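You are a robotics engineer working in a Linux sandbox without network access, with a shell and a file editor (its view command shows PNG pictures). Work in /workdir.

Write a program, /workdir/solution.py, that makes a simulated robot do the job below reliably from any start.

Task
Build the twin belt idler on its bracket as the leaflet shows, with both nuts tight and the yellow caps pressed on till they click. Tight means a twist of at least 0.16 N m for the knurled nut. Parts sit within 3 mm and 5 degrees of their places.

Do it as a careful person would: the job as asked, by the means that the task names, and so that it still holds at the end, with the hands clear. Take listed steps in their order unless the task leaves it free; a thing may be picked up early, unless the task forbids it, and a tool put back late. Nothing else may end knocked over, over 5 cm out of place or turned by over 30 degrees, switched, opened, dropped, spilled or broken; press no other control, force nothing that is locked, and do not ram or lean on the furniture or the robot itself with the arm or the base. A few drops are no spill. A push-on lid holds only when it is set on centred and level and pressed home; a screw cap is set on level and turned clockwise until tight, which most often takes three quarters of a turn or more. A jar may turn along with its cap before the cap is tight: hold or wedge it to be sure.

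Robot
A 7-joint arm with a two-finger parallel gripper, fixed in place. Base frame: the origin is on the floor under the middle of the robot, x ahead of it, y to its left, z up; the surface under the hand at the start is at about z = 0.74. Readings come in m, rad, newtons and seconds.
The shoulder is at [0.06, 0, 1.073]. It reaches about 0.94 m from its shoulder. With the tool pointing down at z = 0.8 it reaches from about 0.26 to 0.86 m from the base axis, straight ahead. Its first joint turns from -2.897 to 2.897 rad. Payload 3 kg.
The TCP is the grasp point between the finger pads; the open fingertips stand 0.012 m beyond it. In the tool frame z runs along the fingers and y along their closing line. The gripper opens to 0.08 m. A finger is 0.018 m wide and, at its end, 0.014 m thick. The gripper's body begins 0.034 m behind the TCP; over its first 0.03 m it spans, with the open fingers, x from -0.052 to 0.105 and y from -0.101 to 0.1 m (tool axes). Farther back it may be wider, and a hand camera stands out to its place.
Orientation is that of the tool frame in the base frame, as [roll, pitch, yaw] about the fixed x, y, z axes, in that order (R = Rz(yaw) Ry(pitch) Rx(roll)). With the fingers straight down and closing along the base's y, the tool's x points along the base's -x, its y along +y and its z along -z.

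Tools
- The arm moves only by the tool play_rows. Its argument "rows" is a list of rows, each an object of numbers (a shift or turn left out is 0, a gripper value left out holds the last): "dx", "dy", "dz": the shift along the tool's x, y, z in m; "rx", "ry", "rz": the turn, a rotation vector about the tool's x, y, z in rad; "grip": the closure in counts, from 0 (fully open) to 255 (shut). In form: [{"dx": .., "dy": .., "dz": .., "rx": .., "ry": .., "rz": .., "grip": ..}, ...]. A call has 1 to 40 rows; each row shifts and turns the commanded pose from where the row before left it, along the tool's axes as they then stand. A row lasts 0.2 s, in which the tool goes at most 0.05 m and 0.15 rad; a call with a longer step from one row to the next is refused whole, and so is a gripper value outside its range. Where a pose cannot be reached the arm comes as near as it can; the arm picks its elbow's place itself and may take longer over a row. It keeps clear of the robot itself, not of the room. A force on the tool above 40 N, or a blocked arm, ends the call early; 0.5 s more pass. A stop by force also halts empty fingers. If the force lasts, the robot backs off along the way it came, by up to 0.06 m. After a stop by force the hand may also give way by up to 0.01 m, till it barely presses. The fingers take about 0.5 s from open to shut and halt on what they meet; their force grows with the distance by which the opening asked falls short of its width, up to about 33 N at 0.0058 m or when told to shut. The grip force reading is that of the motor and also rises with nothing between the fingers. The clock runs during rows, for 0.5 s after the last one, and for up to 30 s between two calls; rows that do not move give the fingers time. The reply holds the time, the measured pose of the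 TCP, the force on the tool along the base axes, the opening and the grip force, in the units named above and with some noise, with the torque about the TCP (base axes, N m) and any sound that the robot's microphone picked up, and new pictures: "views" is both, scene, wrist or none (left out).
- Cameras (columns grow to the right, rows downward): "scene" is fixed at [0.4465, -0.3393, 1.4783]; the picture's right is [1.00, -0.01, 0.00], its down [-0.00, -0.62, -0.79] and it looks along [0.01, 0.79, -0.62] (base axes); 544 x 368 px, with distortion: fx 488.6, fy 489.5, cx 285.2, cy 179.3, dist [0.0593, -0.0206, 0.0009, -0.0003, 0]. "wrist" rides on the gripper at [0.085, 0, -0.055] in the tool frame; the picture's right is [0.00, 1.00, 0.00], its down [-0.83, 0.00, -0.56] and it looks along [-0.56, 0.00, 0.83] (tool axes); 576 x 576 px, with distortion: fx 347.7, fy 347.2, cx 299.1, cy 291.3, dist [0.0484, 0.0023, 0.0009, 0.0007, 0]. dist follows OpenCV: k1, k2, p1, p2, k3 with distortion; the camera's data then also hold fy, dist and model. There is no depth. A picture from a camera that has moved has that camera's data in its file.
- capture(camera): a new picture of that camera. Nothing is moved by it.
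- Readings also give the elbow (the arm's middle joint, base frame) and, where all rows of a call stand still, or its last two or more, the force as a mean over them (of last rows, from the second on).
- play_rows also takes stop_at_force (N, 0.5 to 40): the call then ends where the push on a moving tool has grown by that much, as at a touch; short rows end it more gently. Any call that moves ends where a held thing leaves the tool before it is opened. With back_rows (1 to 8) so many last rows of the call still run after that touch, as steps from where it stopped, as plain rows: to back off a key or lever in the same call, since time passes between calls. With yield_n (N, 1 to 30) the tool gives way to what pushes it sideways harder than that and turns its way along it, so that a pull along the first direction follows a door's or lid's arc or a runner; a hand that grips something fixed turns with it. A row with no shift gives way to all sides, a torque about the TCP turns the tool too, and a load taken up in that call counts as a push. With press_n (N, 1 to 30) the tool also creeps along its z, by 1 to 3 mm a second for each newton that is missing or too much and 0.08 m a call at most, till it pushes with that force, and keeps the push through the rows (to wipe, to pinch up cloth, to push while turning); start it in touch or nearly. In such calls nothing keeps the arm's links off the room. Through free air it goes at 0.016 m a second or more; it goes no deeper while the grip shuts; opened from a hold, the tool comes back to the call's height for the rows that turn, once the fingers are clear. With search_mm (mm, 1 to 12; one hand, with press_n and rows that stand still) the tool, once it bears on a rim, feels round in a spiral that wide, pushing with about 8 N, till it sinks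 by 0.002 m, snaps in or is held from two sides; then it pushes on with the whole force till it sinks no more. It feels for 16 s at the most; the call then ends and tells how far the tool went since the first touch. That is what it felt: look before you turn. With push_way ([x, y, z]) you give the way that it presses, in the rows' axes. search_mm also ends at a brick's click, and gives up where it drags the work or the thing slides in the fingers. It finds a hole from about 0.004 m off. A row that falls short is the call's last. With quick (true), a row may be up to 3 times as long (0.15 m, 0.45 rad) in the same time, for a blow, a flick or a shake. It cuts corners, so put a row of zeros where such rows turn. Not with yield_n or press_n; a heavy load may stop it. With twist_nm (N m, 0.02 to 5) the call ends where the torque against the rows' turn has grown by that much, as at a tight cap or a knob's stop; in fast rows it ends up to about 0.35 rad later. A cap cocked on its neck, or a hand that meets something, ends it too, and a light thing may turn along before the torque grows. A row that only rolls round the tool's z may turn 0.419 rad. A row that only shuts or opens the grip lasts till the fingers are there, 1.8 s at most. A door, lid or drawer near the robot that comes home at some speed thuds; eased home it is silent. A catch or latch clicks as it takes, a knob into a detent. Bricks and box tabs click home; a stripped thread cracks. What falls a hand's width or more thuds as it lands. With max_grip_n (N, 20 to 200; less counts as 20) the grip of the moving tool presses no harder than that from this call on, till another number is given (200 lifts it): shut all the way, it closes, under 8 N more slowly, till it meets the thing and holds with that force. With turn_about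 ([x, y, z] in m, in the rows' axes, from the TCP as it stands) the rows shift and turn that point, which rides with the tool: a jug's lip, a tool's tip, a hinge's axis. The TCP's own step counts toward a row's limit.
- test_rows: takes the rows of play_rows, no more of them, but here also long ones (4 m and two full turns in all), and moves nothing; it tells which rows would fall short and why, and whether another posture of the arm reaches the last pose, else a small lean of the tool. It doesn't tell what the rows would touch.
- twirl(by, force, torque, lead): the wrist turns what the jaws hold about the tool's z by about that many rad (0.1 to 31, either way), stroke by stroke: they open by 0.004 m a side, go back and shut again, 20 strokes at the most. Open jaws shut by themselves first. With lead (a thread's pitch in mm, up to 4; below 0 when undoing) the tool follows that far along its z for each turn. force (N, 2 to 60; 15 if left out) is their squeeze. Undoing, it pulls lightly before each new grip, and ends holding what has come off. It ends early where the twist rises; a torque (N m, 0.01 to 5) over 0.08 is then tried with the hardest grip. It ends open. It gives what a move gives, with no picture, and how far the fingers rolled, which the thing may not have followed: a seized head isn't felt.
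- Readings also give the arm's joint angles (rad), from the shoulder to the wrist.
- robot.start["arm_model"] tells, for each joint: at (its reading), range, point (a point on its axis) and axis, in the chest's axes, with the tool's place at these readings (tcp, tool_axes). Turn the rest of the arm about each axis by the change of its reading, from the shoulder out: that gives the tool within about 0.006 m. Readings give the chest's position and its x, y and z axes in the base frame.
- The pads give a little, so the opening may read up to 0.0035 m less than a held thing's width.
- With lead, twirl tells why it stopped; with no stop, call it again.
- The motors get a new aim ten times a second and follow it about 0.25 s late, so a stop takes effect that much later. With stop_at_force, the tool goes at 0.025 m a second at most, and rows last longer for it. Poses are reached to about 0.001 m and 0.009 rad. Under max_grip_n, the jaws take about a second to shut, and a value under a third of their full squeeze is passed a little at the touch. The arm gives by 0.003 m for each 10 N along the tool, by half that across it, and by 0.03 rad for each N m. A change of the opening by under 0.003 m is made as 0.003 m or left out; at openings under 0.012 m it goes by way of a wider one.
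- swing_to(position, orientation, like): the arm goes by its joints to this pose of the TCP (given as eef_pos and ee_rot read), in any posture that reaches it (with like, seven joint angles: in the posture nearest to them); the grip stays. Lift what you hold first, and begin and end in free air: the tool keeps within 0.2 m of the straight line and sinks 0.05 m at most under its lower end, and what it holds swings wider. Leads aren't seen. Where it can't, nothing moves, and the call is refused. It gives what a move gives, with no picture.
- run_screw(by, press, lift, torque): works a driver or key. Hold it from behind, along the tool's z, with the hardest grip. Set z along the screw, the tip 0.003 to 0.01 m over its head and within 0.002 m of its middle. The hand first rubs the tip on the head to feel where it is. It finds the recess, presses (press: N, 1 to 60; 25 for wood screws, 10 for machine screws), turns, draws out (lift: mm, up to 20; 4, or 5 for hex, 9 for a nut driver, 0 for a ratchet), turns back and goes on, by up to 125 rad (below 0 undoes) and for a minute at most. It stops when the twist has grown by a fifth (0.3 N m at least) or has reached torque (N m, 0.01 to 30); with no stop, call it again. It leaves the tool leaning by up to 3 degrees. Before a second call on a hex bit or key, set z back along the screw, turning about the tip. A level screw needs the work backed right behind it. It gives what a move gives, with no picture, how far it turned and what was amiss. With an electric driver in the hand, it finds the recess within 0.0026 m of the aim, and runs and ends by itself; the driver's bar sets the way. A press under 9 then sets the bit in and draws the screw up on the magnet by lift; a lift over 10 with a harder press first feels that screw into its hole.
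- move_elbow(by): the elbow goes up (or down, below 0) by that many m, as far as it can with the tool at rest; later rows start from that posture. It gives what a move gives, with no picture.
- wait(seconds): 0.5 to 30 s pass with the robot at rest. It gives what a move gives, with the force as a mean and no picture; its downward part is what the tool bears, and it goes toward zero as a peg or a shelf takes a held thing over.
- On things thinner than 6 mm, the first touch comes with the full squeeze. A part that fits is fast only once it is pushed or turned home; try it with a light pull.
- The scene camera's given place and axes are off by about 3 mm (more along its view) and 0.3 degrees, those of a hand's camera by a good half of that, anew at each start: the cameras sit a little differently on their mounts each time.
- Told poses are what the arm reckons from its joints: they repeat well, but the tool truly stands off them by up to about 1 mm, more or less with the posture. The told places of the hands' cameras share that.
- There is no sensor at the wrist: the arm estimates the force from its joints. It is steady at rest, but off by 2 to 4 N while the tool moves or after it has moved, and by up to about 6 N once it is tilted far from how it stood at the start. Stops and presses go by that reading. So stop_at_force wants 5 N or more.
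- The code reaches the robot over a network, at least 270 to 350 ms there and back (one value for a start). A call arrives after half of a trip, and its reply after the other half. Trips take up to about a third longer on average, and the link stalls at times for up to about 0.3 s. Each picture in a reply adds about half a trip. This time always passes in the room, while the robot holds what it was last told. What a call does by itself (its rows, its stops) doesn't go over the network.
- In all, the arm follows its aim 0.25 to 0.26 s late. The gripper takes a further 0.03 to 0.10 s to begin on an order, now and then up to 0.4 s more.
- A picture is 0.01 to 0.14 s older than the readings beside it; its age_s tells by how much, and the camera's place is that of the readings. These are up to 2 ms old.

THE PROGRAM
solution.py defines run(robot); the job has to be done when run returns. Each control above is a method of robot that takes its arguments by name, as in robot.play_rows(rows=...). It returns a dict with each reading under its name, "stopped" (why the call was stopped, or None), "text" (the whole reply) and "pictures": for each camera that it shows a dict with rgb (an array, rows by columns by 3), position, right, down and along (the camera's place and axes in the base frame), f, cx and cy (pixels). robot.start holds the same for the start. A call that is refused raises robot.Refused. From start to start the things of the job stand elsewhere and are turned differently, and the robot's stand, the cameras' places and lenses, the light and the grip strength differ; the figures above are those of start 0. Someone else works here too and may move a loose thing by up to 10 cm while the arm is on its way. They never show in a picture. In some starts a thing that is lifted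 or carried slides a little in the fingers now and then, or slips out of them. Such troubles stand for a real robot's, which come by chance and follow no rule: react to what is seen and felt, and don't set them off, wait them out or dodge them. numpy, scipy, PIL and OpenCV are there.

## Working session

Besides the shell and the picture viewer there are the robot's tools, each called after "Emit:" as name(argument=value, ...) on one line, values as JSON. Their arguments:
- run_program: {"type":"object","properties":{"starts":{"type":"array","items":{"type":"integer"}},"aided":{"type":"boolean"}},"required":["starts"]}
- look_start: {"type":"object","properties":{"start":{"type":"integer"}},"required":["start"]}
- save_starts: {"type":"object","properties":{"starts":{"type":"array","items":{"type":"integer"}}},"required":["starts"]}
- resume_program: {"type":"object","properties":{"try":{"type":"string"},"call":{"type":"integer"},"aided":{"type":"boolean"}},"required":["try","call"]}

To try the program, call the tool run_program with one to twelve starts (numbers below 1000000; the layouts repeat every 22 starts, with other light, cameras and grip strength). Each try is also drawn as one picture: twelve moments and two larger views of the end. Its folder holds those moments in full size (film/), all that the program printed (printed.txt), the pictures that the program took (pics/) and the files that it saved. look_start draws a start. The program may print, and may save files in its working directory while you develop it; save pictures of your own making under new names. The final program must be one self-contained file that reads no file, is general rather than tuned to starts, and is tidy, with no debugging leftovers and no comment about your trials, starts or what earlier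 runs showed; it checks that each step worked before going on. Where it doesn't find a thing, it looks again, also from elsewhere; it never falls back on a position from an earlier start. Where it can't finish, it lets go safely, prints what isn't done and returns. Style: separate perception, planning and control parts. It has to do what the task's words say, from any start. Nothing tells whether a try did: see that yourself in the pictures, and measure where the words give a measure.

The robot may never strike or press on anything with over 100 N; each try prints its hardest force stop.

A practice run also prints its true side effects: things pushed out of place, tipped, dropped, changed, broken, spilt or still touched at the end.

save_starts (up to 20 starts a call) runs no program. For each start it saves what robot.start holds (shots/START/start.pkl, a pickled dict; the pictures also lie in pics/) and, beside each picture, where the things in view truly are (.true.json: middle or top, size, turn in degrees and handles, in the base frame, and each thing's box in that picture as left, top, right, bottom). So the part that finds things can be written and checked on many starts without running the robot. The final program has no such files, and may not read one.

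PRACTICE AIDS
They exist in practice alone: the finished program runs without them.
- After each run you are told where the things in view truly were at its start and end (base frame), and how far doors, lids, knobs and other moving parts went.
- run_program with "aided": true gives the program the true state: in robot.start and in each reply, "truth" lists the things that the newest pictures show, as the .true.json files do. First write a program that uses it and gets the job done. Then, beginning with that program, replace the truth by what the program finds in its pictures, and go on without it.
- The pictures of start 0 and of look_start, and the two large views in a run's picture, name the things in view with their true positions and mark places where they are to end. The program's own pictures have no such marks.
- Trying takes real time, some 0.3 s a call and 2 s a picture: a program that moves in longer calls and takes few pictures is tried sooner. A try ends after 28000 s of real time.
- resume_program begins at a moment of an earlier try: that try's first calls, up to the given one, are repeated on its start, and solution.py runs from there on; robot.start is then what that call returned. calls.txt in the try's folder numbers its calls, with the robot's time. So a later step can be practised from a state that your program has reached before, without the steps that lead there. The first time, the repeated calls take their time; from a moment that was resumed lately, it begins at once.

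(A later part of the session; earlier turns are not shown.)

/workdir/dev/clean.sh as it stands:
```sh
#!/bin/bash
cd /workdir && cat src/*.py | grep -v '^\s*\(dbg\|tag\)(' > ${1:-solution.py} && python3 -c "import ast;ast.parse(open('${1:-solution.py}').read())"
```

View /workdir/pics/a.png

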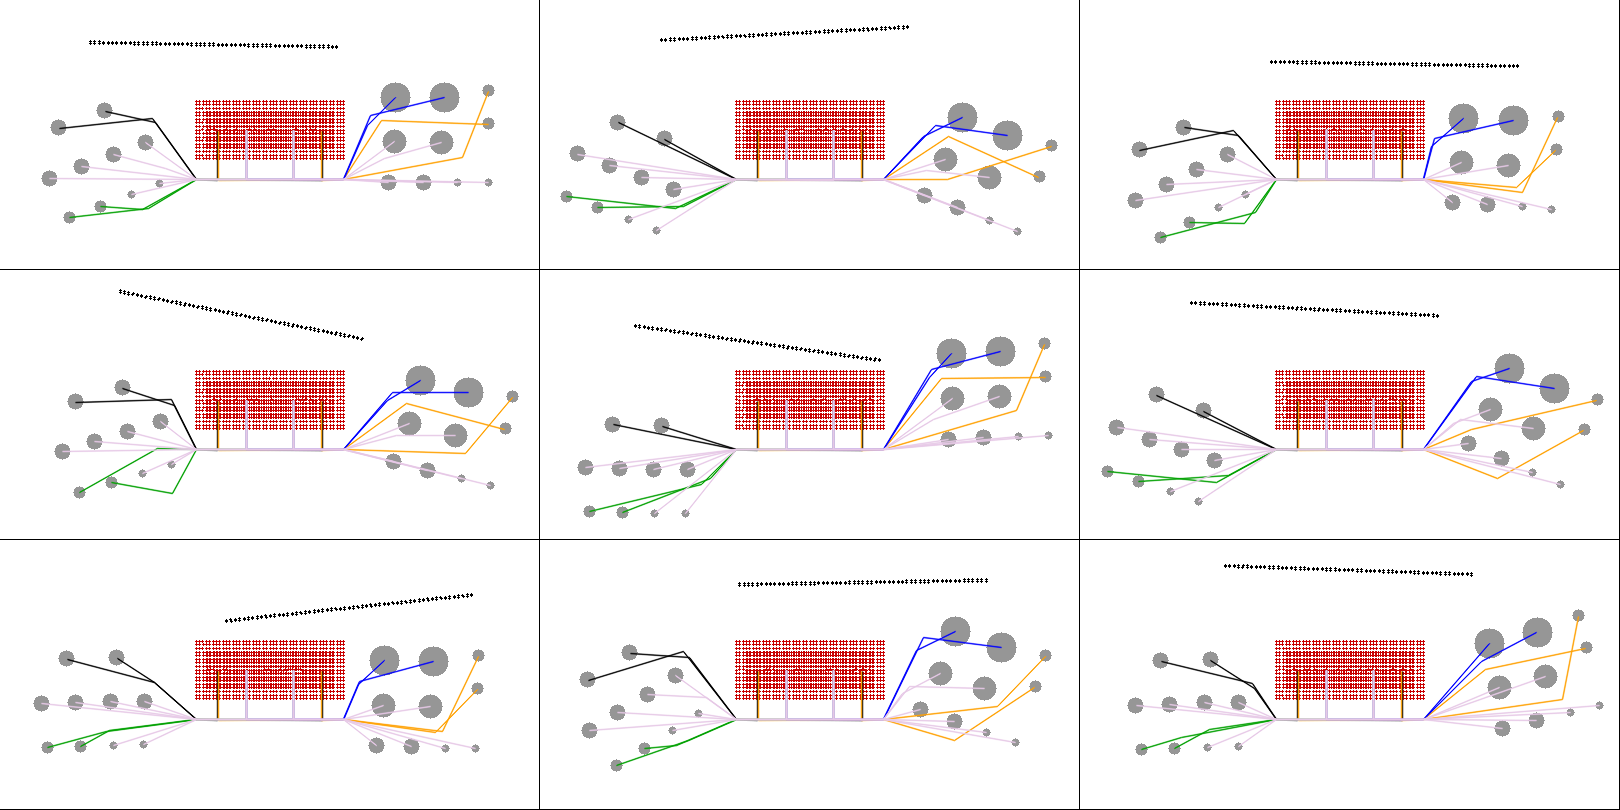

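Emit:
run_program(starts=[550,551,552,553,554,556,557,559,560,561,562,563])

```text
start 550: the program ran to its end; ended at 897 s after 312 calls; force stops 0; side effects: none; picture: runs/051_start550/film.png
truly, at the start (base frame, m): spacer ring middle [0.086, 0.781, 0.753], turned -63.0 degrees; ball bearing middle [0.154, 0.824, 0.753], turned -63.0 degrees; ball bearing middle [0.209, 0.713, 0.753], turned -63.0 degrees; distance tube middle [0.139, 0.674, 0.755], turned -63.0 degrees; plain pulley middle [0.732, 0.394, 0.764], turned -69.0 degrees; dust shield middle [0.655, 0.364, 0.753], turned -69.0 degrees; rubber mount middle [0.247, 0.817, 0.758], turned -63.0 degrees; mount liner middle [0.805, 0.24, 0.761], turned -69.0 degrees; spacer ring middle [0.113, 0.727, 0.753], turned -63.0 degrees; ball bearing middle [0.181, 0.769, 0.753], turned -63.0 degrees; ball bearing middle [0.237, 0.658, 0.753], turned -63.0 degrees; distance tube middle [0.164, 0.625, 0.755], turned -63.0 degrees; ribbed pulley middle [0.765, 0.31, 0.764], turned -69.0 degrees; dust shield middle [0.686, 0.284, 0.753], turned -69.0 degrees; rubber mount middle [0.287, 0.736, 0.758], turned -63.0 degrees; mount liner middle [0.749, 0.218, 0.761], turned -69.0 degrees
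truly, at the end (base frame, m): plain pulley middle [0.459, 0.588, 0.789], turned -43.0 degrees; dust shield middle [0.459, 0.588, 0.811], turned -42.0 degrees; rubber mount middle [0.554, 0.492, 0.76], turned -78.0 degrees; mount liner middle [0.554, 0.492, 0.766], turned -25.0 degrees; ribbed pulley middle [0.518, 0.529, 0.789], turned -44.0 degrees; dust shield middle [0.518, 0.529, 0.811], turned -44.0 degrees; rubber mount middle [0.422, 0.625, 0.76], turned -107.0 degrees; mount liner middle [0.422, 0.625, 0.766], turned -55.0 degrees; knurled nut middle [0.459, 0.588, 0.823], turned -47.0 degrees; thread cap middle [0.459, 0.588, 0.836], turned -35.0 degrees; knurled nut middle [0.518, 0.529, 0.823], turned -47.0 degrees; thread cap middle [0.518, 0.529, 0.836], turned -37.0 degrees; idler bracket middle [0.488, 0.558, 0.793], turned -45.0 degrees; idler leaflet middle [0.624, 0.783, 0.873], turned -48.0 degrees; pulley parts board middle [0.688, 0.291, 0.75], turned -69.0 degrees; bearing parts board middle [0.191, 0.739, 0.744], turned -63.0 degrees
left tube: the tube slipped out of the fingers
left bearing: the bearing slipped out of the fingers
The idler is built: both nuts are tight and both caps have clicked.

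start 551: the program ran to its end; ended at 768 s after 291 calls; force stops 0; side effects: none; picture: runs/051_start551/film.png
truly, at the start (base frame, m): spacer ring middle [0.103, 0.747, 0.753], turned -44.0 degrees; ball bearing middle [0.153, 0.81, 0.753], turned -44.0 degrees; ball bearing middle [0.242, 0.725, 0.753], turned -44.0 degrees; distance tube middle [0.19, 0.664, 0.755], turned -44.0 degrees; plain pulley middle [0.646, 0.423, 0.764], turned -46.0 degrees; dust shield middle [0.586, 0.366, 0.753], turned -46.0 degrees; rubber mount middle [0.243, 0.835, 0.758], turned -44.0 degrees; mount liner middle [0.772, 0.308, 0.761], turned -46.0 degrees; spacer ring middle [0.147, 0.706, 0.753], turned -44.0 degrees; ball bearing middle [0.198, 0.768, 0.753], turned -44.0 degrees; ball bearing middle [0.287, 0.682, 0.753], turned -44.0 degrees; distance tube middle [0.23, 0.626, 0.755], turned -44.0 degrees; ribbed pulley middle [0.708, 0.358, 0.764], turned -46.0 degrees; dust shield middle [0.645, 0.305, 0.753], turned -46.0 degrees; rubber mount middle [0.308, 0.773, 0.758], turned -44.0 degrees; mount liner middle [0.728, 0.267, 0.761], turned -46.0 degrees
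truly, at the end (base frame, m): plain pulley middle [0.457, 0.588, 0.789], turned -26.0 degrees; dust shield middle [0.458, 0.588, 0.811], turned -25.0 degrees; rubber mount middle [0.553, 0.492, 0.76], turned -54.0 degrees; mount liner middle [0.553, 0.493, 0.766], turned -11.0 degrees; ribbed pulley middle [0.516, 0.529, 0.789], turned -26.0 degrees; dust shield middle [0.517, 0.529, 0.811], turned -25.0 degrees; rubber mount middle [0.421, 0.625, 0.76], turned -88.0 degrees; mount liner middle [0.421, 0.625, 0.766], turned -37.0 degrees; knurled nut middle [0.458, 0.589, 0.823], turned -26.0 degrees; thread cap middle [0.458, 0.589, 0.836], turned -13.0 degrees; knurled nut middle [0.517, 0.529, 0.823], turned -26.0 degrees; thread cap middle [0.517, 0.529, 0.836], turned -15.0 degrees; idler bracket middle [0.487, 0.559, 0.793], turned -45.0 degrees; idler leaflet middle [0.726, 0.604, 0.873], turned -39.0 degrees; pulley parts board middle [0.644, 0.311, 0.75], turned -46.0 degrees; bearing parts board middle [0.216, 0.743, 0.744], turned -44.0 degrees
The idler is built: both nuts are tight and both caps have clicked.

start 552: the program ran to its end; ended at 905 s after 324 calls; force stops 0; side effects: none; picture: runs/051_start552/film.png
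truly, at the start (base frame, m): spacer ring middle [0.116, 0.685, 0.753], turned -13.0 degrees; ball bearing middle [0.126, 0.764, 0.753], turned -13.0 degrees; ball bearing middle [0.247, 0.737, 0.753], turned -13.0 degrees; distance tube middle [0.233, 0.658, 0.755], turned -13.0 degrees; plain pulley middle [0.724, 0.422, 0.764], turned -64.0 degrees; dust shield middle [0.651, 0.386, 0.753], turned -64.0 degrees; rubber mount middle [0.19, 0.832, 0.758], turned -13.0 degrees; mount liner middle [0.809, 0.274, 0.761], turned -64.0 degrees; spacer ring middle [0.174, 0.671, 0.753], turned -13.0 degrees; ball bearing middle [0.186, 0.751, 0.753], turned -13.0 degrees; ball bearing middle [0.307, 0.723, 0.753], turned -13.0 degrees; distance tube middle [0.286, 0.646, 0.755], turned -13.0 degrees; ribbed pulley middle [0.764, 0.341, 0.764], turned -64.0 degrees; dust shield middle [0.688, 0.31, 0.753], turned -64.0 degrees; rubber mount middle [0.278, 0.812, 0.758], turned -13.0 degrees; mount liner middle [0.755, 0.248, 0.761], turned -64.0 degrees
truly, at the end (base frame, m): plain pulley middle [0.457, 0.589, 0.789], turned -40.0 degrees; dust shield middle [0.457, 0.588, 0.811], turned -42.0 degrees; rubber mount middle [0.553, 0.492, 0.76], turned -34.0 degrees; mount liner middle [0.553, 0.492, 0.766], turned -27.0 degrees; ribbed pulley middle [0.517, 0.529, 0.789], turned -115.0 degrees; dust shield middle [0.517, 0.529, 0.811], turned -41.0 degrees; rubber mount middle [0.421, 0.625, 0.76], turned -63.0 degrees; mount liner middle [0.421, 0.625, 0.766], turned -53.0 degrees; knurled nut middle [0.458, 0.588, 0.823], turned -43.0 degrees; thread cap middle [0.458, 0.588, 0.836], turned -29.0 degrees; knurled nut middle [0.517, 0.529, 0.823], turned -45.0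 degrees; thread cap middle [0.517, 0.529, 0.836], turned -34.0 degrees; idler bracket middle [0.487, 0.559, 0.793], turned -45.0 degrees; idler leaflet middle [0.727, 0.666, 0.873], turned -44.0 degrees; pulley parts board middle [0.689, 0.316, 0.75], turned -64.0 degrees; bearing parts board middle [0.215, 0.739, 0.744], turned -13.0 degrees
right spacer: the spacer slipped out of the fingers
right ribbed pulley: the ribbed pulley slipped out of the fingers
The idler is built: both nuts are tight and both caps have clicked.

start 553: the program ran to its end; ended at 735 s after 276 calls; force stops 0; side effects: none; picture: runs/051_start553/film.png
truly, at the start (base frame, m): spacer ring middle [0.118, 0.724, 0.753], turned -43.0 degrees; ball bearing middle [0.167, 0.788, 0.753], turned -43.0 degrees; ball bearing middle [0.257, 0.703, 0.753], turned -43.0 degrees; distance tube middle [0.205, 0.642, 0.755], turned -43.0 degrees; plain pulley middle [0.701, 0.414, 0.764], turned -32.0 degrees; dust shield middle [0.658, 0.344, 0.753], turned -32.0 degrees; rubber mount middle [0.256, 0.813, 0.758], turned -43.0 degrees; mount liner middle [0.852, 0.335, 0.761], turned -32.0 degrees; spacer ring middle [0.161, 0.683, 0.753], turned -43.0 degrees; ball bearing middle [0.212, 0.745, 0.753], turned -43.0 degrees; ball bearing middle [0.302, 0.661, 0.753], turned -43.0 degrees; distance tube middle [0.245, 0.604, 0.755], turned -43.0 degrees; ribbed pulley middle [0.778, 0.367, 0.764], turned -32.0 degrees; dust shield middle [0.731, 0.3, 0.753], turned -32.0 degrees; rubber mount middle [0.322, 0.752, 0.758], turned -43.0 degrees; mount liner middle [0.821, 0.284, 0.761], turned -32.0 degrees
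truly, at the end (base frame, m): plain pulley middle [0.458, 0.588, 0.789], turned -8.0 degrees; dust shield middle [0.458, 0.589, 0.811], turned -6.0 degrees; rubber mount middle [0.554, 0.492, 0.76], turned -57.0 degrees; mount liner middle [0.422, 0.625, 0.766], turned -23.0 degrees; ribbed pulley middle [0.517, 0.529, 0.789], turned -10.0 degrees; dust shield middle [0.517, 0.529, 0.811], turned -6.0 degrees; rubber mount middle [0.422, 0.625, 0.76], turned -89.0 degrees; mount liner middle [0.554, 0.492, 0.766], turned 4.0 degrees; knurled nut middle [0.458, 0.589, 0.823], turned -4.0 degrees; thread cap middle [0.458, 0.589, 0.836], turned 5.0 degrees; knurled nut middle [0.517, 0.529, 0.823], turned -5.0 degrees; thread cap middle [0.517, 0.529, 0.836], turned 4.0 degrees; idler bracket middle [0.488, 0.559, 0.793], turned -45.0 degrees; idler leaflet middle [0.675, 0.751, 0.873], turned -46.0 degrees; pulley parts board middle [0.728, 0.306, 0.75], turned -32.0 degrees; bearing parts board middle [0.231, 0.721, 0.744], turned -43.0 degrees
The idler is built: both nuts are tight and both caps have clicked.

start 554: the program ran to its end; ended at 745 s after 284 calls; force stops 0; side effects: none; picture: runs/051_start554/film.png
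truly, at the start (base frame, m): spacer ring middle [0.123, 0.761, 0.753], turned -54.0 degrees; ball bearing middle [0.183, 0.814, 0.753], turned -54.0 degrees; ball bearing middle [0.256, 0.713, 0.753], turned -54.0 degrees; distance tube middle [0.193, 0.663, 0.755], turned -54.0 degrees; plain pulley middle [0.703, 0.408, 0.764], turned -68.0 degrees; dust shield middle [0.627, 0.378, 0.753], turned -68.0 degrees; rubber mount middle [0.276, 0.822, 0.758], turned -54.0 degrees; mount liner middle [0.777, 0.254, 0.761], turned -68.0 degrees; spacer ring middle [0.158, 0.712, 0.753], turned -54.0 degrees; ball bearing middle [0.22, 0.764, 0.753], turned -54.0 degrees; ball bearing middle [0.292, 0.663, 0.753], turned -54.0 degrees; distance tube middle [0.225, 0.619, 0.755], turned -54.0 degrees; ribbed pulley middle [0.736, 0.324, 0.764], turned -68.0 degrees; dust shield middle [0.658, 0.298, 0.753], turned -68.0 degrees; rubber mount middle [0.329, 0.748, 0.758], turned -54.0 degrees; mount liner middle [0.721, 0.232, 0.761], turned -68.0 degrees
truly, at the end (base frame, m): plain pulley middle [0.458, 0.589, 0.789], turned -45.0 degrees; dust shield middle [0.458, 0.589, 0.811], turned -46.0 degrees; rubber mount middle [0.554, 0.492, 0.76], turned -66.0 degrees; mount liner middle [0.554, 0.493, 0.766], turned -36.0 degrees; ribbed pulley middle [0.517, 0.529, 0.789], turned -45.0 degrees; dust shield middle [0.517, 0.529, 0.811], turned -46.0 degrees; rubber mount middle [0.421, 0.625, 0.76], turned -98.0 degrees; mount liner middle [0.421, 0.626, 0.766], turned -57.0 degrees; knurled nut middle [0.458, 0.589, 0.823], turned -48.0 degrees; thread cap middle [0.458, 0.589, 0.836], turned -38.0 degrees; knurled nut middle [0.517, 0.529, 0.823], turned -48.0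 degrees; thread cap middle [0.517, 0.529, 0.836], turned -39.0 degrees; idler bracket middle [0.487, 0.559, 0.793], turned -45.0 degrees; idler leaflet middle [0.582, 0.816, 0.873], turned -46.0 degrees; pulley parts board middle [0.66, 0.305, 0.75], turned -68.0 degrees; bearing parts board middle [0.233, 0.736, 0.744], turned -54.0 degrees
The idler is built: both nuts are tight and both caps have clicked.

start 556: the program ran to its end; ended at 748 s after 283 calls; force stops 0; side effects: none; picture: runs/051_start556/film.png
truly, at the start (base frame, m): spacer ring middle [0.109, 0.694, 0.753], turned -22.0 degrees; ball bearing middle [0.132, 0.771, 0.753], turned -22.0 degrees; ball bearing middle [0.247, 0.724, 0.753], turned -22.0 degrees; distance tube middle [0.22, 0.649, 0.755], turned -22.0 degrees; plain pulley middle [0.692, 0.451, 0.764], turned -50.0 degrees; dust shield middle [0.629, 0.398, 0.753], turned -50.0 degrees; rubber mount middle [0.207, 0.827, 0.758], turned -22.0 degrees; mount liner middle [0.811, 0.328, 0.761], turned -50.0 degrees; spacer ring middle [0.165, 0.671, 0.753], turned -22.0 degrees; ball bearing middle [0.19, 0.748, 0.753], turned -22.0 degrees; ball bearing middle [0.304, 0.7, 0.753], turned -22.0 degrees; distance tube middle [0.271, 0.628, 0.755], turned -22.0 degrees; ribbed pulley middle [0.75, 0.382, 0.764], turned -50.0 degrees; dust shield middle [0.684, 0.333, 0.753], turned -50.0 degrees; rubber mount middle [0.291, 0.793, 0.758], turned -22.0 degrees; mount liner middle [0.765, 0.29, 0.761], turned -50.0 degrees
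truly, at the end (base frame, m): plain pulley middle [0.459, 0.588, 0.789], turned -30.0 degrees; dust shield middle [0.458, 0.589, 0.811], turned -28.0 degrees; rubber mount middle [0.554, 0.492, 0.76], turned -40.0 degrees; mount liner middle [0.554, 0.492, 0.766], turned -17.0 degrees; ribbed pulley middle [0.517, 0.529, 0.789], turned -30.0 degrees; dust shield middle [0.518, 0.529, 0.811], turned -29.0 degrees; rubber mount middle [0.422, 0.625, 0.76], turned -66.0 degrees; mount liner middle [0.422, 0.625, 0.766], turned -42.0 degrees; knurled nut middle [0.458, 0.589, 0.823], turned -30.0 degrees; thread cap middle [0.458, 0.589, 0.836], turned -18.0 degrees; knurled nut middle [0.518, 0.529, 0.823], turned -31.0 degrees; thread cap middle [0.518, 0.529, 0.836], turned -21.0 degrees; idler bracket middle [0.488, 0.559, 0.793], turned -45.0 degrees; idler leaflet middle [0.688, 0.732, 0.873], turned -43.0 degrees; pulley parts board middle [0.684, 0.339, 0.75], turned -50.0 degrees; bearing parts board middle [0.217, 0.731, 0.744], turned -22.0 degrees
The idler is built: both nuts are tight and both caps have clicked.

start 557: the program ran to its end; ended at 730 s after 274 calls; force stops 0; side effects: none; picture: runs/051_start557/film.png
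truly, at the start (base frame, m): spacer ring middle [0.104, 0.745, 0.753], turned -36.0 degrees; ball bearing middle [0.144, 0.815, 0.753], turned -36.0 degrees; ball bearing middle [0.245, 0.742, 0.753], turned -36.0 degrees; distance tube middle [0.201, 0.675, 0.755], turned -36.0 degrees; plain pulley middle [0.675, 0.389, 0.764], turned -42.0 degrees; dust shield middle [0.62, 0.328, 0.753], turned -42.0 degrees; rubber mount middle [0.23, 0.851, 0.758], turned -36.0 degrees; mount liner middle [0.81, 0.285, 0.761], turned -42.0 degrees; spacer ring middle [0.153, 0.71, 0.753], turned -36.0 degrees; ball bearing middle [0.195, 0.778, 0.753], turned -36.0 degrees; ball bearing middle [0.295, 0.706, 0.753], turned -36.0 degrees; distance tube middle [0.246, 0.643, 0.755], turned -36.0 degrees; ribbed pulley middle [0.742, 0.329, 0.764], turned -42.0 degrees; dust shield middle [0.684, 0.271, 0.753], turned -42.0 degrees; rubber mount middle [0.303, 0.798, 0.758], turned -36.0 degrees; mount liner middle [0.77, 0.24, 0.761], turned -42.0 degrees
truly, at the end (base frame, m): plain pulley middle [0.458, 0.589, 0.789], turned -18.0 degrees; dust shield middle [0.458, 0.589, 0.811], turned -16.0 degrees; rubber mount middle [0.553, 0.492, 0.76], turned -52.0 degrees; mount liner middle [0.422, 0.626, 0.766], turned -32.0 degrees; ribbed pulley middle [0.517, 0.529, 0.789], turned -18.0 degrees; dust shield middle [0.517, 0.529, 0.811], turned -16.0 degrees; rubber mount middle [0.422, 0.626, 0.76], turned -78.0 degrees; mount liner middle [0.553, 0.492, 0.766], turned -6.0 degrees; knurled nut middle [0.458, 0.589, 0.823], turned -15.0 degrees; thread cap middle [0.458, 0.589, 0.836], turned -3.0 degrees; knurled nut middle [0.517, 0.529, 0.823], turned -16.0 degrees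; thread cap middle [0.517, 0.529, 0.836], turned -6.0 degrees; idler bracket middle [0.488, 0.559, 0.793], turned -45.0 degrees; idler leaflet middle [0.702, 0.645, 0.873], turned -36.0 degrees; pulley parts board middle [0.683, 0.277, 0.75], turned -42.0 degrees; bearing parts board middle [0.217, 0.756, 0.744], turned -36.0 degrees
The idler is built: both nuts are tight and both caps have clicked.

start 559: the program ran to its end; ended at 826 s after 301 calls; force stops 0; side effects: none; picture: runs/051_start559/film.png
truly, at the start (base frame, m): spacer ring middle [0.613, 0.454, 0.753], turned -92.0 degrees; ball bearing middle [0.693, 0.46, 0.753], turned -92.0 degrees; ball bearing middle [0.689, 0.336, 0.753], turned -92.0 degrees; distance tube middle [0.609, 0.334, 0.755], turned -92.0 degrees; plain pulley middle [0.777, -0.233, 0.764], turned -109.0 degrees; dust shield middle [0.7, -0.205, 0.753], turned -109.0 degrees; rubber mount middle [0.771, 0.41, 0.758], turned -92.0 degrees; spacer ring middle [0.611, 0.394, 0.753], turned -92.0 degrees; ball bearing middle [0.691, 0.398, 0.753], turned -92.0 degrees; ball bearing middle [0.688, 0.274, 0.753], turned -92.0 degrees; distance tube middle [0.608, 0.279, 0.755], turned -92.0 degrees; ribbed pulley middle [0.747, -0.318, 0.764], turned -109.0 degrees; dust shield middle [0.671, -0.285, 0.753], turned -109.0 degrees; rubber mount middle [0.769, 0.32, 0.758], turned -92.0 degrees; mount liner middle [0.675, -0.377, 0.761], turned -109.0 degrees; knurled nut middle [0.634, -0.169, 0.754], turned -109.0 degrees
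truly, at the end (base frame, m): plain pulley middle [0.74, 0.092, 0.789], turned -84.0 degrees; dust shield middle [0.74, 0.092, 0.811], turned -84.0 degrees; rubber mount middle [0.74, -0.044, 0.76], turned -97.0 degrees; mount liner middle [0.74, -0.044, 0.766], turned -67.0 degrees; ribbed pulley middle [0.74, 0.008, 0.789], turned -84.0 degrees; dust shield middle [0.74, 0.008, 0.811], turned -84.0 degrees; rubber mount middle [0.74, 0.144, 0.76], turned -132.0 degrees; mount liner middle [0.74, 0.144, 0.766], turned -95.0 degrees; knurled nut middle [0.74, 0.092, 0.823], turned -86.0 degrees; thread cap middle [0.74, 0.092, 0.836], turned -74.0 degrees; knurled nut middle [0.74, 0.008, 0.823], turned -86.0 degrees; thread cap middle [0.74, 0.008, 0.836], turned -75.0 degrees; idler bracket middle [0.74, 0.05, 0.793], turned -90.0 degrees; idler leaflet middle [0.995, 0.138, 0.873], turned -88.0 degrees; pulley parts board middle [0.677, -0.282, 0.75], turned -109.0 degrees; bearing parts board middle [0.685, 0.367, 0.744], turned -92.0 degrees
right rubber mount: the rubber mount is no longer where it was
The idler is built: both nuts are tight and both caps have clicked.

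start 560: the program ran to its end; ended at 887 s after 305 calls; force stops 0; side effects: none; picture: runs/051_start560/film.png
truly, at the start (base frame, m): spacer ring middle [0.078, 0.694, 0.753], turned -39.0 degrees; ball bearing middle [0.122, 0.762, 0.753], turned -39.0 degrees; ball bearing middle [0.219, 0.684, 0.753], turned -39.0 degrees; distance tube middle [0.172, 0.619, 0.755], turned -39.0 degrees; plain pulley middle [0.731, 0.423, 0.764], turned -61.0 degrees; dust shield middle [0.66, 0.383, 0.753], turned -61.0 degrees; rubber mount middle [0.209, 0.794, 0.758], turned -39.0 degrees; mount liner middle [0.825, 0.281, 0.761], turned -61.0 degrees; spacer ring middle [0.125, 0.657, 0.753], turned -39.0 degrees; ball bearing middle [0.17, 0.723, 0.753], turned -39.0 degrees; ball bearing middle [0.267, 0.646, 0.753], turned -39.0 degrees; distance tube middle [0.215, 0.585, 0.755], turned -39.0 degrees; ribbed pulley middle [0.775, 0.345, 0.764], turned -61.0 degrees; dust shield middle [0.701, 0.309, 0.753], turned -61.0 degrees; rubber mount middle [0.28, 0.738, 0.758], turned -39.0 degrees; mount liner middle [0.772, 0.252, 0.761], turned -61.0 degrees
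truly, at the end (base frame, m): plain pulley middle [0.458, 0.588, 0.789], turned -39.0 degrees; dust shield middle [0.458, 0.588, 0.811], turned -38.0 degrees; rubber mount middle [0.554, 0.492, 0.76], turned -57.0 degrees; mount liner middle [0.554, 0.492, 0.766], turned -22.0 degrees; ribbed pulley middle [0.517, 0.528, 0.789], turned -37.0 degrees; dust shield middle [0.518, 0.529, 0.811], turned -37.0 degrees; rubber mount middle [0.422, 0.625, 0.76], turned -86.0 degrees; mount liner middle [0.422, 0.625, 0.766], turned -50.0 degrees; knurled nut middle [0.458, 0.589, 0.823], turned -39.0 degrees; thread cap middle [0.458, 0.589, 0.836], turned -28.0 degrees; knurled nut middle [0.517, 0.529, 0.823], turned -40.0 degrees; thread cap middle [0.517, 0.529, 0.836], turned -30.0 degrees; idler bracket middle [0.488, 0.559, 0.793], turned -45.0 degrees; idler leaflet middle [0.665, 0.751, 0.873], turned -42.0 degrees; pulley parts board middle [0.702, 0.315, 0.75], turned -61.0 degrees; bearing parts board middle [0.192, 0.7, 0.744], turned -39.0 degrees
left plain pulley: the plain pulley slipped out of the fingers
right bearing: the bearing is no longer where it was
The idler is built: both nuts are tight and both caps have clicked.

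start 561: the program ran to its end; ended at 719 s after 281 calls; force stops 0; side effects: none; picture: runs/051_start561/film.png
truly, at the start (base frame, m): spacer ring middle [0.078, 0.663, 0.753], turned -16.0 degrees; ball bearing middle [0.092, 0.743, 0.753], turned -16.0 degrees; ball bearing middle [0.212, 0.709, 0.753], turned -16.0 degrees; distance tube middle [0.194, 0.631, 0.755], turned -16.0 degrees; plain pulley middle [0.641, 0.399, 0.764], turned -43.0 degrees; dust shield middle [0.584, 0.339, 0.753], turned -43.0 degrees; rubber mount middle [0.16, 0.806, 0.758], turned -16.0 degrees; mount liner middle [0.772, 0.291, 0.761], turned -43.0 degrees; spacer ring middle [0.136, 0.647, 0.753], turned -16.0 degrees; ball bearing middle [0.152, 0.726, 0.753], turned -16.0 degrees; ball bearing middle [0.271, 0.692, 0.753], turned -16.0 degrees; distance tube middle [0.247, 0.616, 0.755], turned -16.0 degrees; ribbed pulley middle [0.706, 0.337, 0.764], turned -43.0 degrees; dust shield middle [0.646, 0.281, 0.753], turned -43.0 degrees; rubber mount middle [0.247, 0.782, 0.758], turned -16.0 degrees; mount liner middle [0.731, 0.247, 0.761], turned -43.0 degrees
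truly, at the end (base frame, m): plain pulley middle [0.458, 0.588, 0.789], turned -23.0 degrees; dust shield middle [0.458, 0.588, 0.811], turned -21.0 degrees; rubber mount middle [0.554, 0.492, 0.76], turned -35.0 degrees; mount liner middle [0.422, 0.625, 0.766], turned -34.0 degrees; ribbed pulley middle [0.517, 0.529, 0.789], turned -22.0 degrees; dust shield middle [0.517, 0.529, 0.811], turned -20.0 degrees; rubber mount middle [0.422, 0.625, 0.76], turned -70.0 degrees; mount liner middle [0.554, 0.492, 0.766], turned -4.0 degrees; knurled nut middle [0.458, 0.589, 0.823], turned -21.0 degrees; thread cap middle [0.458, 0.589, 0.836], turned -9.0 degrees; knurled nut middle [0.517, 0.529, 0.823], turned -20.0 degrees; thread cap middle [0.517, 0.529, 0.836], turned -10.0 degrees; idler bracket middle [0.488, 0.559, 0.793], turned -45.0 degrees; idler leaflet middle [0.66, 0.688, 0.873], turned -40.0 degrees; pulley parts board middle [0.645, 0.287, 0.75], turned -43.0 degrees; bearing parts board middle [0.18, 0.712, 0.744], turned -16.0 degrees
The idler is built: both nuts are tight and both caps have clicked.

start 562: the program ran to its end; ended at 735 s after 287 calls; force stops 0; side effects: none; picture: runs/051_start562/film.png
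truly, at the start (base frame, m): spacer ring middle [0.123, 0.686, 0.753], turned -27.0 degrees; ball bearing middle [0.153, 0.761, 0.753], turned -27.0 degrees; ball bearing middle [0.263, 0.703, 0.753], turned -27.0 degrees; distance tube middle [0.23, 0.63, 0.755], turned -27.0 degrees; plain pulley middle [0.672, 0.419, 0.764], turned -55.0 degrees; dust shield middle [0.605, 0.372, 0.753], turned -55.0 degrees; rubber mount middle [0.233, 0.809, 0.758], turned -27.0 degrees; mount liner middle [0.78, 0.287, 0.761], turned -55.0 degrees; spacer ring middle [0.176, 0.658, 0.753], turned -27.0 degrees; ball bearing middle [0.208, 0.732, 0.753], turned -27.0 degrees; ball bearing middle [0.318, 0.675, 0.753], turned -27.0 degrees; distance tube middle [0.278, 0.605, 0.755], turned -27.0 degrees; ribbed pulley middle [0.724, 0.345, 0.764], turned -55.0 degrees; dust shield middle [0.654, 0.302, 0.753], turned -55.0 degrees; rubber mount middle [0.312, 0.768, 0.758], turned -27.0 degrees; mount liner middle [0.731, 0.252, 0.761], turned -55.0 degrees
truly, at the end (base frame, m): plain pulley middle [0.458, 0.588, 0.789], turned -33.0 degrees; dust shield middle [0.458, 0.589, 0.811], turned -33.0 degrees; rubber mount middle [0.554, 0.492, 0.76], turned -43.0 degrees; mount liner middle [0.554, 0.492, 0.766], turned -24.0 degrees; ribbed pulley middle [0.517, 0.529, 0.789], turned -33.0 degrees; dust shield middle [0.517, 0.529, 0.811], turned -32.0 degrees; rubber mount middle [0.421, 0.625, 0.76], turned -75.0 degrees; mount liner middle [0.421, 0.625, 0.766], turned -45.0 degrees; knurled nut middle [0.458, 0.588, 0.823], turned -35.0 degrees; thread cap middle [0.458, 0.588, 0.836], turned -23.0 degrees; knurled nut middle [0.517, 0.529, 0.823], turned -35.0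 degrees; thread cap middle [0.517, 0.529, 0.836], turned -24.0 degrees; idler bracket middle [0.488, 0.559, 0.793], turned -45.0 degrees; idler leaflet middle [0.628, 0.766, 0.873], turned -54.0 degrees; pulley parts board middle [0.655, 0.309, 0.75], turned -55.0 degrees; bearing parts board middle [0.233, 0.713, 0.744], turned -27.0 degrees
The idler is built: both nuts are tight and both caps have clicked.

start 563: the program ran to its end; ended at 1372 s after 411 calls; force stops 0; side effects: none; picture: runs/051_start563/film.png
truly, at the start (base frame, m): spacer ring middle [0.142, 0.755, 0.753], turned -50.0 degrees; ball bearing middle [0.198, 0.813, 0.753], turned -50.0 degrees; ball bearing middle [0.278, 0.717, 0.753], turned -50.0 degrees; distance tube middle [0.219, 0.663, 0.755], turned -50.0 degrees; plain pulley middle [0.671, 0.425, 0.764], turned -46.0 degrees; dust shield middle [0.613, 0.368, 0.753], turned -46.0 degrees; rubber mount middle [0.29, 0.827, 0.758], turned -50.0 degrees; mount liner middle [0.799, 0.311, 0.761], turned -46.0 degrees; spacer ring middle [0.18, 0.709, 0.753], turned -50.0 degrees; ball bearing middle [0.238, 0.765, 0.753], turned -50.0 degrees; ball bearing middle [0.317, 0.67, 0.753], turned -50.0 degrees; distance tube middle [0.254, 0.621, 0.755], turned -50.0 degrees; ribbed pulley middle [0.734, 0.36, 0.764], turned -46.0 degrees; dust shield middle [0.672, 0.307, 0.753], turned -46.0 degrees; rubber mount middle [0.348, 0.758, 0.758], turned -50.0 degrees; mount liner middle [0.756, 0.27, 0.761], turned -46.0 degrees
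truly, at the end (base frame, m): plain pulley middle [0.458, 0.588, 0.789], turned -25.0 degrees; dust shield middle [0.458, 0.588, 0.811], turned -24.0 degrees; rubber mount middle [0.553, 0.492, 0.76], turned -66.0 degrees; mount liner middle [0.553, 0.492, 0.766], turned -162.0 degrees; ribbed pulley middle [0.517, 0.529, 0.789], turned -27.0 degrees; dust shield middle [0.517, 0.529, 0.811], turned -18.0 degrees; rubber mount middle [0.421, 0.625, 0.76], turned -90.0 degrees; mount liner middle [0.422, 0.625, 0.766], turned -38.0 degrees; knurled nut middle [0.458, 0.589, 0.823], turned -24.0 degrees; thread cap middle [0.458, 0.589, 0.836], turned -13.0 degrees; knurled nut middle [0.517, 0.529, 0.823], turned -24.0 degrees; thread cap middle [0.517, 0.529, 0.836], turned -14.0 degrees; idler bracket middle [0.488, 0.559, 0.793], turned -45.0 degrees; idler leaflet middle [0.602, 0.803, 0.873], turned -43.0 degrees; pulley parts board middle [0.671, 0.313, 0.75], turned -46.0 degrees; bearing parts board middle [0.254, 0.738, 0.744], turned -50.0 degrees
right rubber mount: the rubber mount slipped out of the fingers
right liner: the liner slipped out of the fingers
right liner: the liner slipped out of the fingers
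left bearing: the bearing slipped out of the fingers
right ribbed pulley: the ribbed pulley slipped out of the fingers
right shield: the shield slipped out of the fingers
The idler is built: both nuts are tight and both caps have clicked.
```

```bash
cd /workdir && python3 dev/falls.py | grep "^051"; for s in 563 552; do echo == $s; grep -v "^  #\|^hover\|^lower\|^refit\|^TWIST\|^hold\|^SEAT\|^INSERT\|^TAKE\|^calib\|^survey\|^OVER.*bearing" runs/051_start$s/log.txt | cut -c1-150; done; echo; grep -c RELAX runs/051*/log.txt | tr '\n' ' '; echo; grep -h "^INSERT" runs/051*/log.txt | grep -v " 0 wind" | cut -c1-90; grep -h "^CAP" runs/051*/log.txt | awk '{print $2,$NF}' | tr '\n' ';'; grep -h "^TWIST 2" runs/051*/log.txt | wc -l
```

```text
051_start550 left tube            from [-182, 275] -> ([-103, 126, -15], 0.0, 0.84)
051_start550 left bearing         from [-68, 365] -> ([-87, 174, -17], 0.0, 0.88)
051_start552 right spacer         from [-175, 352] -> ([-159, 305, -1], 1.53, 0.66)
051_start552 right ribbed pulley  from [41, -349] -> ([13, -177, -2], 0.18, 0.8)
051_start560 left plain pulley    from [76, -267] -> ([-89, -49, -7], 0.0, 0.73)
051_start563 right rubber mount   from [49, 329] -> seat?
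051_start563 right liner          from [45, -395] -> ([-96, -331, -4], 1.25, 0.63)
051_start563 right liner          from [-148, 61] -> ([-200, 40, -9], 3.12, 0.79)
051_start563 left bearing         from [-43, 199] -> ([-84, 82, -17], 0.0, 0.89)
051_start563 right ribbed pulley  from [34, -314] -> ([-94, -8, -6], 0.02, 0.8)
051_start563 right shield         from [-47, -308] -> ([-66, -42, -13], 0.19, 0.83)
== 563
TROUBLE the rubber mount slipped out of the fingers
OVER right rubber mount [-0.1451  0.1188 -0.215 ] 0.85
TROUBLE the liner slipped out of the fingers
ROUND liner [0.6103 0.3125 0.7402] (array([0.6535, 0.2555, 0.7587]), 'tilt 1.22 score 0.57')
ROUND liner [0.6535 0.2555 0.7402] (array([0.6539, 0.256 , 0.7581]), 'tilt 1.25 score 0.63')
RESCUE
PARK Pose(tcp=array([0.3322, 0.4933, 0.7536]), heading=np.float64(4.208200540155566), lean=np.float64(-0.11050386677822865)) -0.11050386677822865
ROUND liner [0.3326 0.4936 0.7402] (array([0.3311, 0.4952, 0.7495]), 'tilt 1.31 score 0.62')
RESCUE
PARK Pose(tcp=array([0.3322, 0.4933, 0.7648]), heading=np.float64(6.74979319374536), lean=np.float64(0.8026463690209731)) 0.8026463690209731
RELAX [1.037, -0.199, 0.03, 2.29, 0.002, 1.054, -0.002]
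ROUND liner [0.3328 0.4933 0.7402] (array([0.3404, 0.4966, 0.7533]), 'tilt 0.00 score 0.84')
TROUBLE the liner slipped out of the fingers
ROUND liner [0.3508 0.5068 0.7402] (array([0.3184, 0.4453, 0.7534]), 'tilt 3.12 score 0.79')
ROUND liner [0.3184 0.4453 0.7402] (array([0.3184, 0.4453, 0.7536]), 'tilt 3.13 score 0.79')
RESCUE
PARK Pose(tcp=array([0.3322, 0.4933, 0.7559]), heading=np.float64(6.74979319374536), lean=np.float64(0.9)) 2.6270447280620512
RELAX [1.061, -0.202, 0.003, 2.293, 0.003, 1.049, -0.002]
ROUND liner [0.3328 0.4933 0.7402] (array([0.3293, 0.4919, 0.748 ]), 'tilt 1.30 score 0.61')
RESCUE
PARK Pose(tcp=array([0.3322, 0.4933, 0.7643]), heading=np.float64(6.74979319374536), lean=np.float64(0.9)) 0.9384580010055104
RELAX [1.11, -0.201, -0.042, 2.29, -0.009, 1.054, 0.01]
ROUND liner [0.3326 0.4935 0.7402] (array([0.3395, 0.4948, 0.753 ]), 'tilt 0.00 score 0.83')
TROUBLE the bearing slipped out of the fingers
ROUND bearing [0.425  0.5582 0.7402] (array([0.3704, 0.5566, 0.7453]), 'tilt 0.00 score 0.89')
ROUND bearing [0.3704 0.5566 0.7402] (array([0.3704, 0.5567, 0.7449]), 'tilt 0.00 score 0.89')
TROUBLE the ribbed pulley slipped out of the fingers
OVER right ribbed pulley [-0.0034  0.0977  2.9168] 0.00
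ROUND ribbed pulley [0.4875 0.4978 0.7402] (array([0.4268, 0.4861, 0.7559]), 'tilt 0.02 score 0.80')
ROUND ribbed pulley [0.4268 0.4861 0.7402] (array([0.4267, 0.486 , 0.756 ]), 'tilt 0.00 score 0.79')
TROUBLE the shield slipped out of the fingers
OVER right shield [ 0.1541 -0.2133 -2.4557] 0.21
ROUND shield [0.5104 0.5215 0.7402] (array([0.4707, 0.4817, 0.75  ]), 'tilt 0.18 score 0.82')
ROUND shield [0.4707 0.4817 0.7402] (array([0.4708, 0.4819, 0.7496]), 'tilt 0.19 score 0.83')
RESCUE
PARK Pose(tcp=array([0.3322, 0.4933, 0.7564]), heading=np.float64(4.208200540155566), lean=np.float64(-0.172274427387162)) -0.172274427387162
ROUND shield [0.3318 0.4931 0.7402] (array([0.3321, 0.4929, 0.7453]), 'tilt 0.00 score 0.85')
CAP 16 {'None', 'snap'} 66.6
CAP 16 {'None', 'snap'} 66.7
== 552
RELAX [0.822, -0.201, -0.038, 2.293, -0.009, 1.051, 0.005]
TROUBLE the spacer slipped out of the fingers
ROUND spacer [0.2046 0.6413 0.7403] (array([0.1596, 0.6627, 0.7614]), 'tilt 1.53 score 0.66')
RESCUE
PARK Pose(tcp=array([0.3314, 0.4937, 0.7553]), heading=np.float64(6.75131664860907), lean=np.float64(0.9)) 1.0312944556147774
RELAX [1.068, -0.201, 0.0, 2.293, 0.002, 1.047, -0.002]
ROUND spacer [0.3313 0.4939 0.7403] (array([0.3408, 0.4963, 0.745 ]), 'tilt 0.00 score 0.93')
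TROUBLE the ribbed pulley slipped out of the fingers
ROUND ribbed pulley [0.5607 0.4152 0.7403] (array([0.6215, 0.4432, 0.7604]), 'tilt 0.18 score 0.80')
ROUND ribbed pulley [0.6215 0.4432 0.7403] (array([0.6212, 0.443 , 0.7605]), 'tilt 0.18 score 0.79')
RESCUE
PARK Pose(tcp=array([0.3314, 0.4937, 0.7749]), heading=np.float64(4.209723995019276), lean=np.float64(-0.11771904273910663)) -0.11771904273910663
ROUND ribbed pulley [0.3314 0.494  0.7403] (array([0.3312, 0.495 , 0.7555]), 'tilt 0.00 score 0.87')
CAP 16 {'snap', 'None'} 67.1
CAP 16 {'snap', 'None'} 67.3

runs/051_start550/log.txt:1 runs/051_start551/log.txt:0 runs/051_start552/log.txt:2 runs/051_start553/log.txt:0 runs/051_start554/log.txt:1 runs/051_start556/log.txt:0 runs/051_start557/log.txt:0 runs/051_start559/log.txt:1 runs/051_start560/log.txt:1 runs/051_start561/log.txt:0 runs/051_start562/log.txt:1 runs/051_start563/log.txt:3 
INSERT left liner 1 wind 5.78 release -5.0 reached -4.9 [-0.0472 -0.3723  0.1357]
INSERT right liner 1 wind 6.48 release -4.0 reached -4.2 [-0.2133 -0.3034 -0.1715]
INSERT left liner 1 wind 5.78 release -5.0 reached -4.8 [ 0.1582 -0.0286  0.1723]
16 66.4;16 66.6;16 66.3;16 66.3;16 67.1;16 67.3;16 66.5;16 66.5;16 67.6;16 67.4;16 66.2;16 66.4;16 67.0;16 66.7;16 66.7;16 66.9;16 66.9;16 66.9;16 66.9;16 66.7;16 66.0;16 66.0;16 66.6;16 66.7;24
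```

```bash
cd /workdir && dev/clean.sh && awk 'length>120' solution.py; grep -n "dbg\|tag(\|pickle\|open(" solution.py; cp solution.py final_052.py; rm -rf src_bak6; cp -r src src_bak6; sed -n '/def bypass/,/^# ====/p' solution.py | head -62; md5sum solution.py
```

```text
    def bypass(self, start, end, kind):
        """The point by way of which a load gets from start to end over the fewest loose parts, and yet soon."""
        nearer = lattice(np.linspace(-0.15, 0, 16), np.linspace(-0.18, 0.18, 37), [0.0])
        choice, cost = start + nearer @ turn(bearing(start) * UP).T, 0.0
        for tip in (start, end):
            way = np.linspace(tip[:2], choice[:, :2], 60)
            toll = np.ones(way.shape[:2])
            for part in self.loose:
                apart = np.linalg.norm(way - part.foot[:2], axis=2) / (kind.radius + part.kind.radius + 5 * MM)
                toll += np.maximum(1 - apart, 0) * part.kind.height / (2 * MM)
            cost += np.linalg.norm(way[-1] - way[0], axis=1) * toll.mean(0)
        return choice[np.argmin(cost)]

    def low_way(self, start, goal, hold):
        """A way onto the bracket that keeps a load low: past the loose parts, along the front, and only then up."""
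        origin, away = self.bracket.origin, level(self.bracket.yaw)
        away *= np.sign(away @ (origin - SHOULDER))
        left, front = np.cross(UP, away), goal.shifted(-FRONT_LANE * away)
        corner_y = np.clip((start.tcp - origin) @ left, -FIXTURE_HALF[1], FIXTURE_HALF[1])
        corner = origin - FRONT_LANE * away + corner_y * left
        tallest = max(step.kind.height for step in STEPS if step not in self.done)
        low = self.floors[0] + tallest + HEADROOM + hang(goal, hold)
        high = max(low, goal.tcp[2] + 5 * MM)
        across = start.swung_to(self.bypass(start.tcp, corner, hold.kind)), goal.swung_to(corner), front
        return [start.at_height(max(low, start.tcp[2])), *(pose.at_height(low) for pose in across),
                front.at_height(high), goal.at_height(high)]

    def route(self, start, goal, opening, hold=None):
        """Up, across and down; by way of the robot's side of the table where the straight way is not clear.

        A load is taken to the bracket by the low way if that is clear.
        Wide turns are made upright, since they would twist the arm if the hand leant.
        """
        up, over, obstacles = self.raised(start, hold), self.raised(goal, hold), self.obstacles()
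        wide_turn = abs(goal.wind - start.wind) > 1.5
        across = [self.raised(replace(pose, lean=0.0), hold) if wide_turn else pose for pose in (up, over)]

        def room(poses):
            return min(clearance(pose, opening, obstacles) if reachable(pose) else 0.0 for pose in poses)

        if clearance(goal, opening, obstacles) == 0:
            raise Trouble("there is no room for the hand")
        if hold and not wide_turn and not self.may_stand(goal.tcp):
            way = self.low_way(start, goal, hold)
            steps = steps_through(way, 0.01, 0.06)
            load_room = min(load_clearance(hold.part(pose.tcp, pose.axes), obstacles) for pose in steps)
            if load_room > 8 * MM and room(steps) >= min(8 * MM, room([way[0], goal]) - MM):
                return way + [goal]
        options, enough = [], min(12 * MM, room([up, over]) - MM)
        for back in (0.0, 0.05, 0.1, 0.15):
            way = [up, *(pose.shifted(-back * level(bearing(pose.tcp))) for pose in across), over]
            options.append((room(steps_through(way, 0.02, 0.12)), way))
            if options[-1][0] >= enough:
                break
        return max(options, key=lambda option: option[0])[1] + [goal]


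# =============================================================================
9456a48190de34e7a1e84e908df67355  solution.py
```

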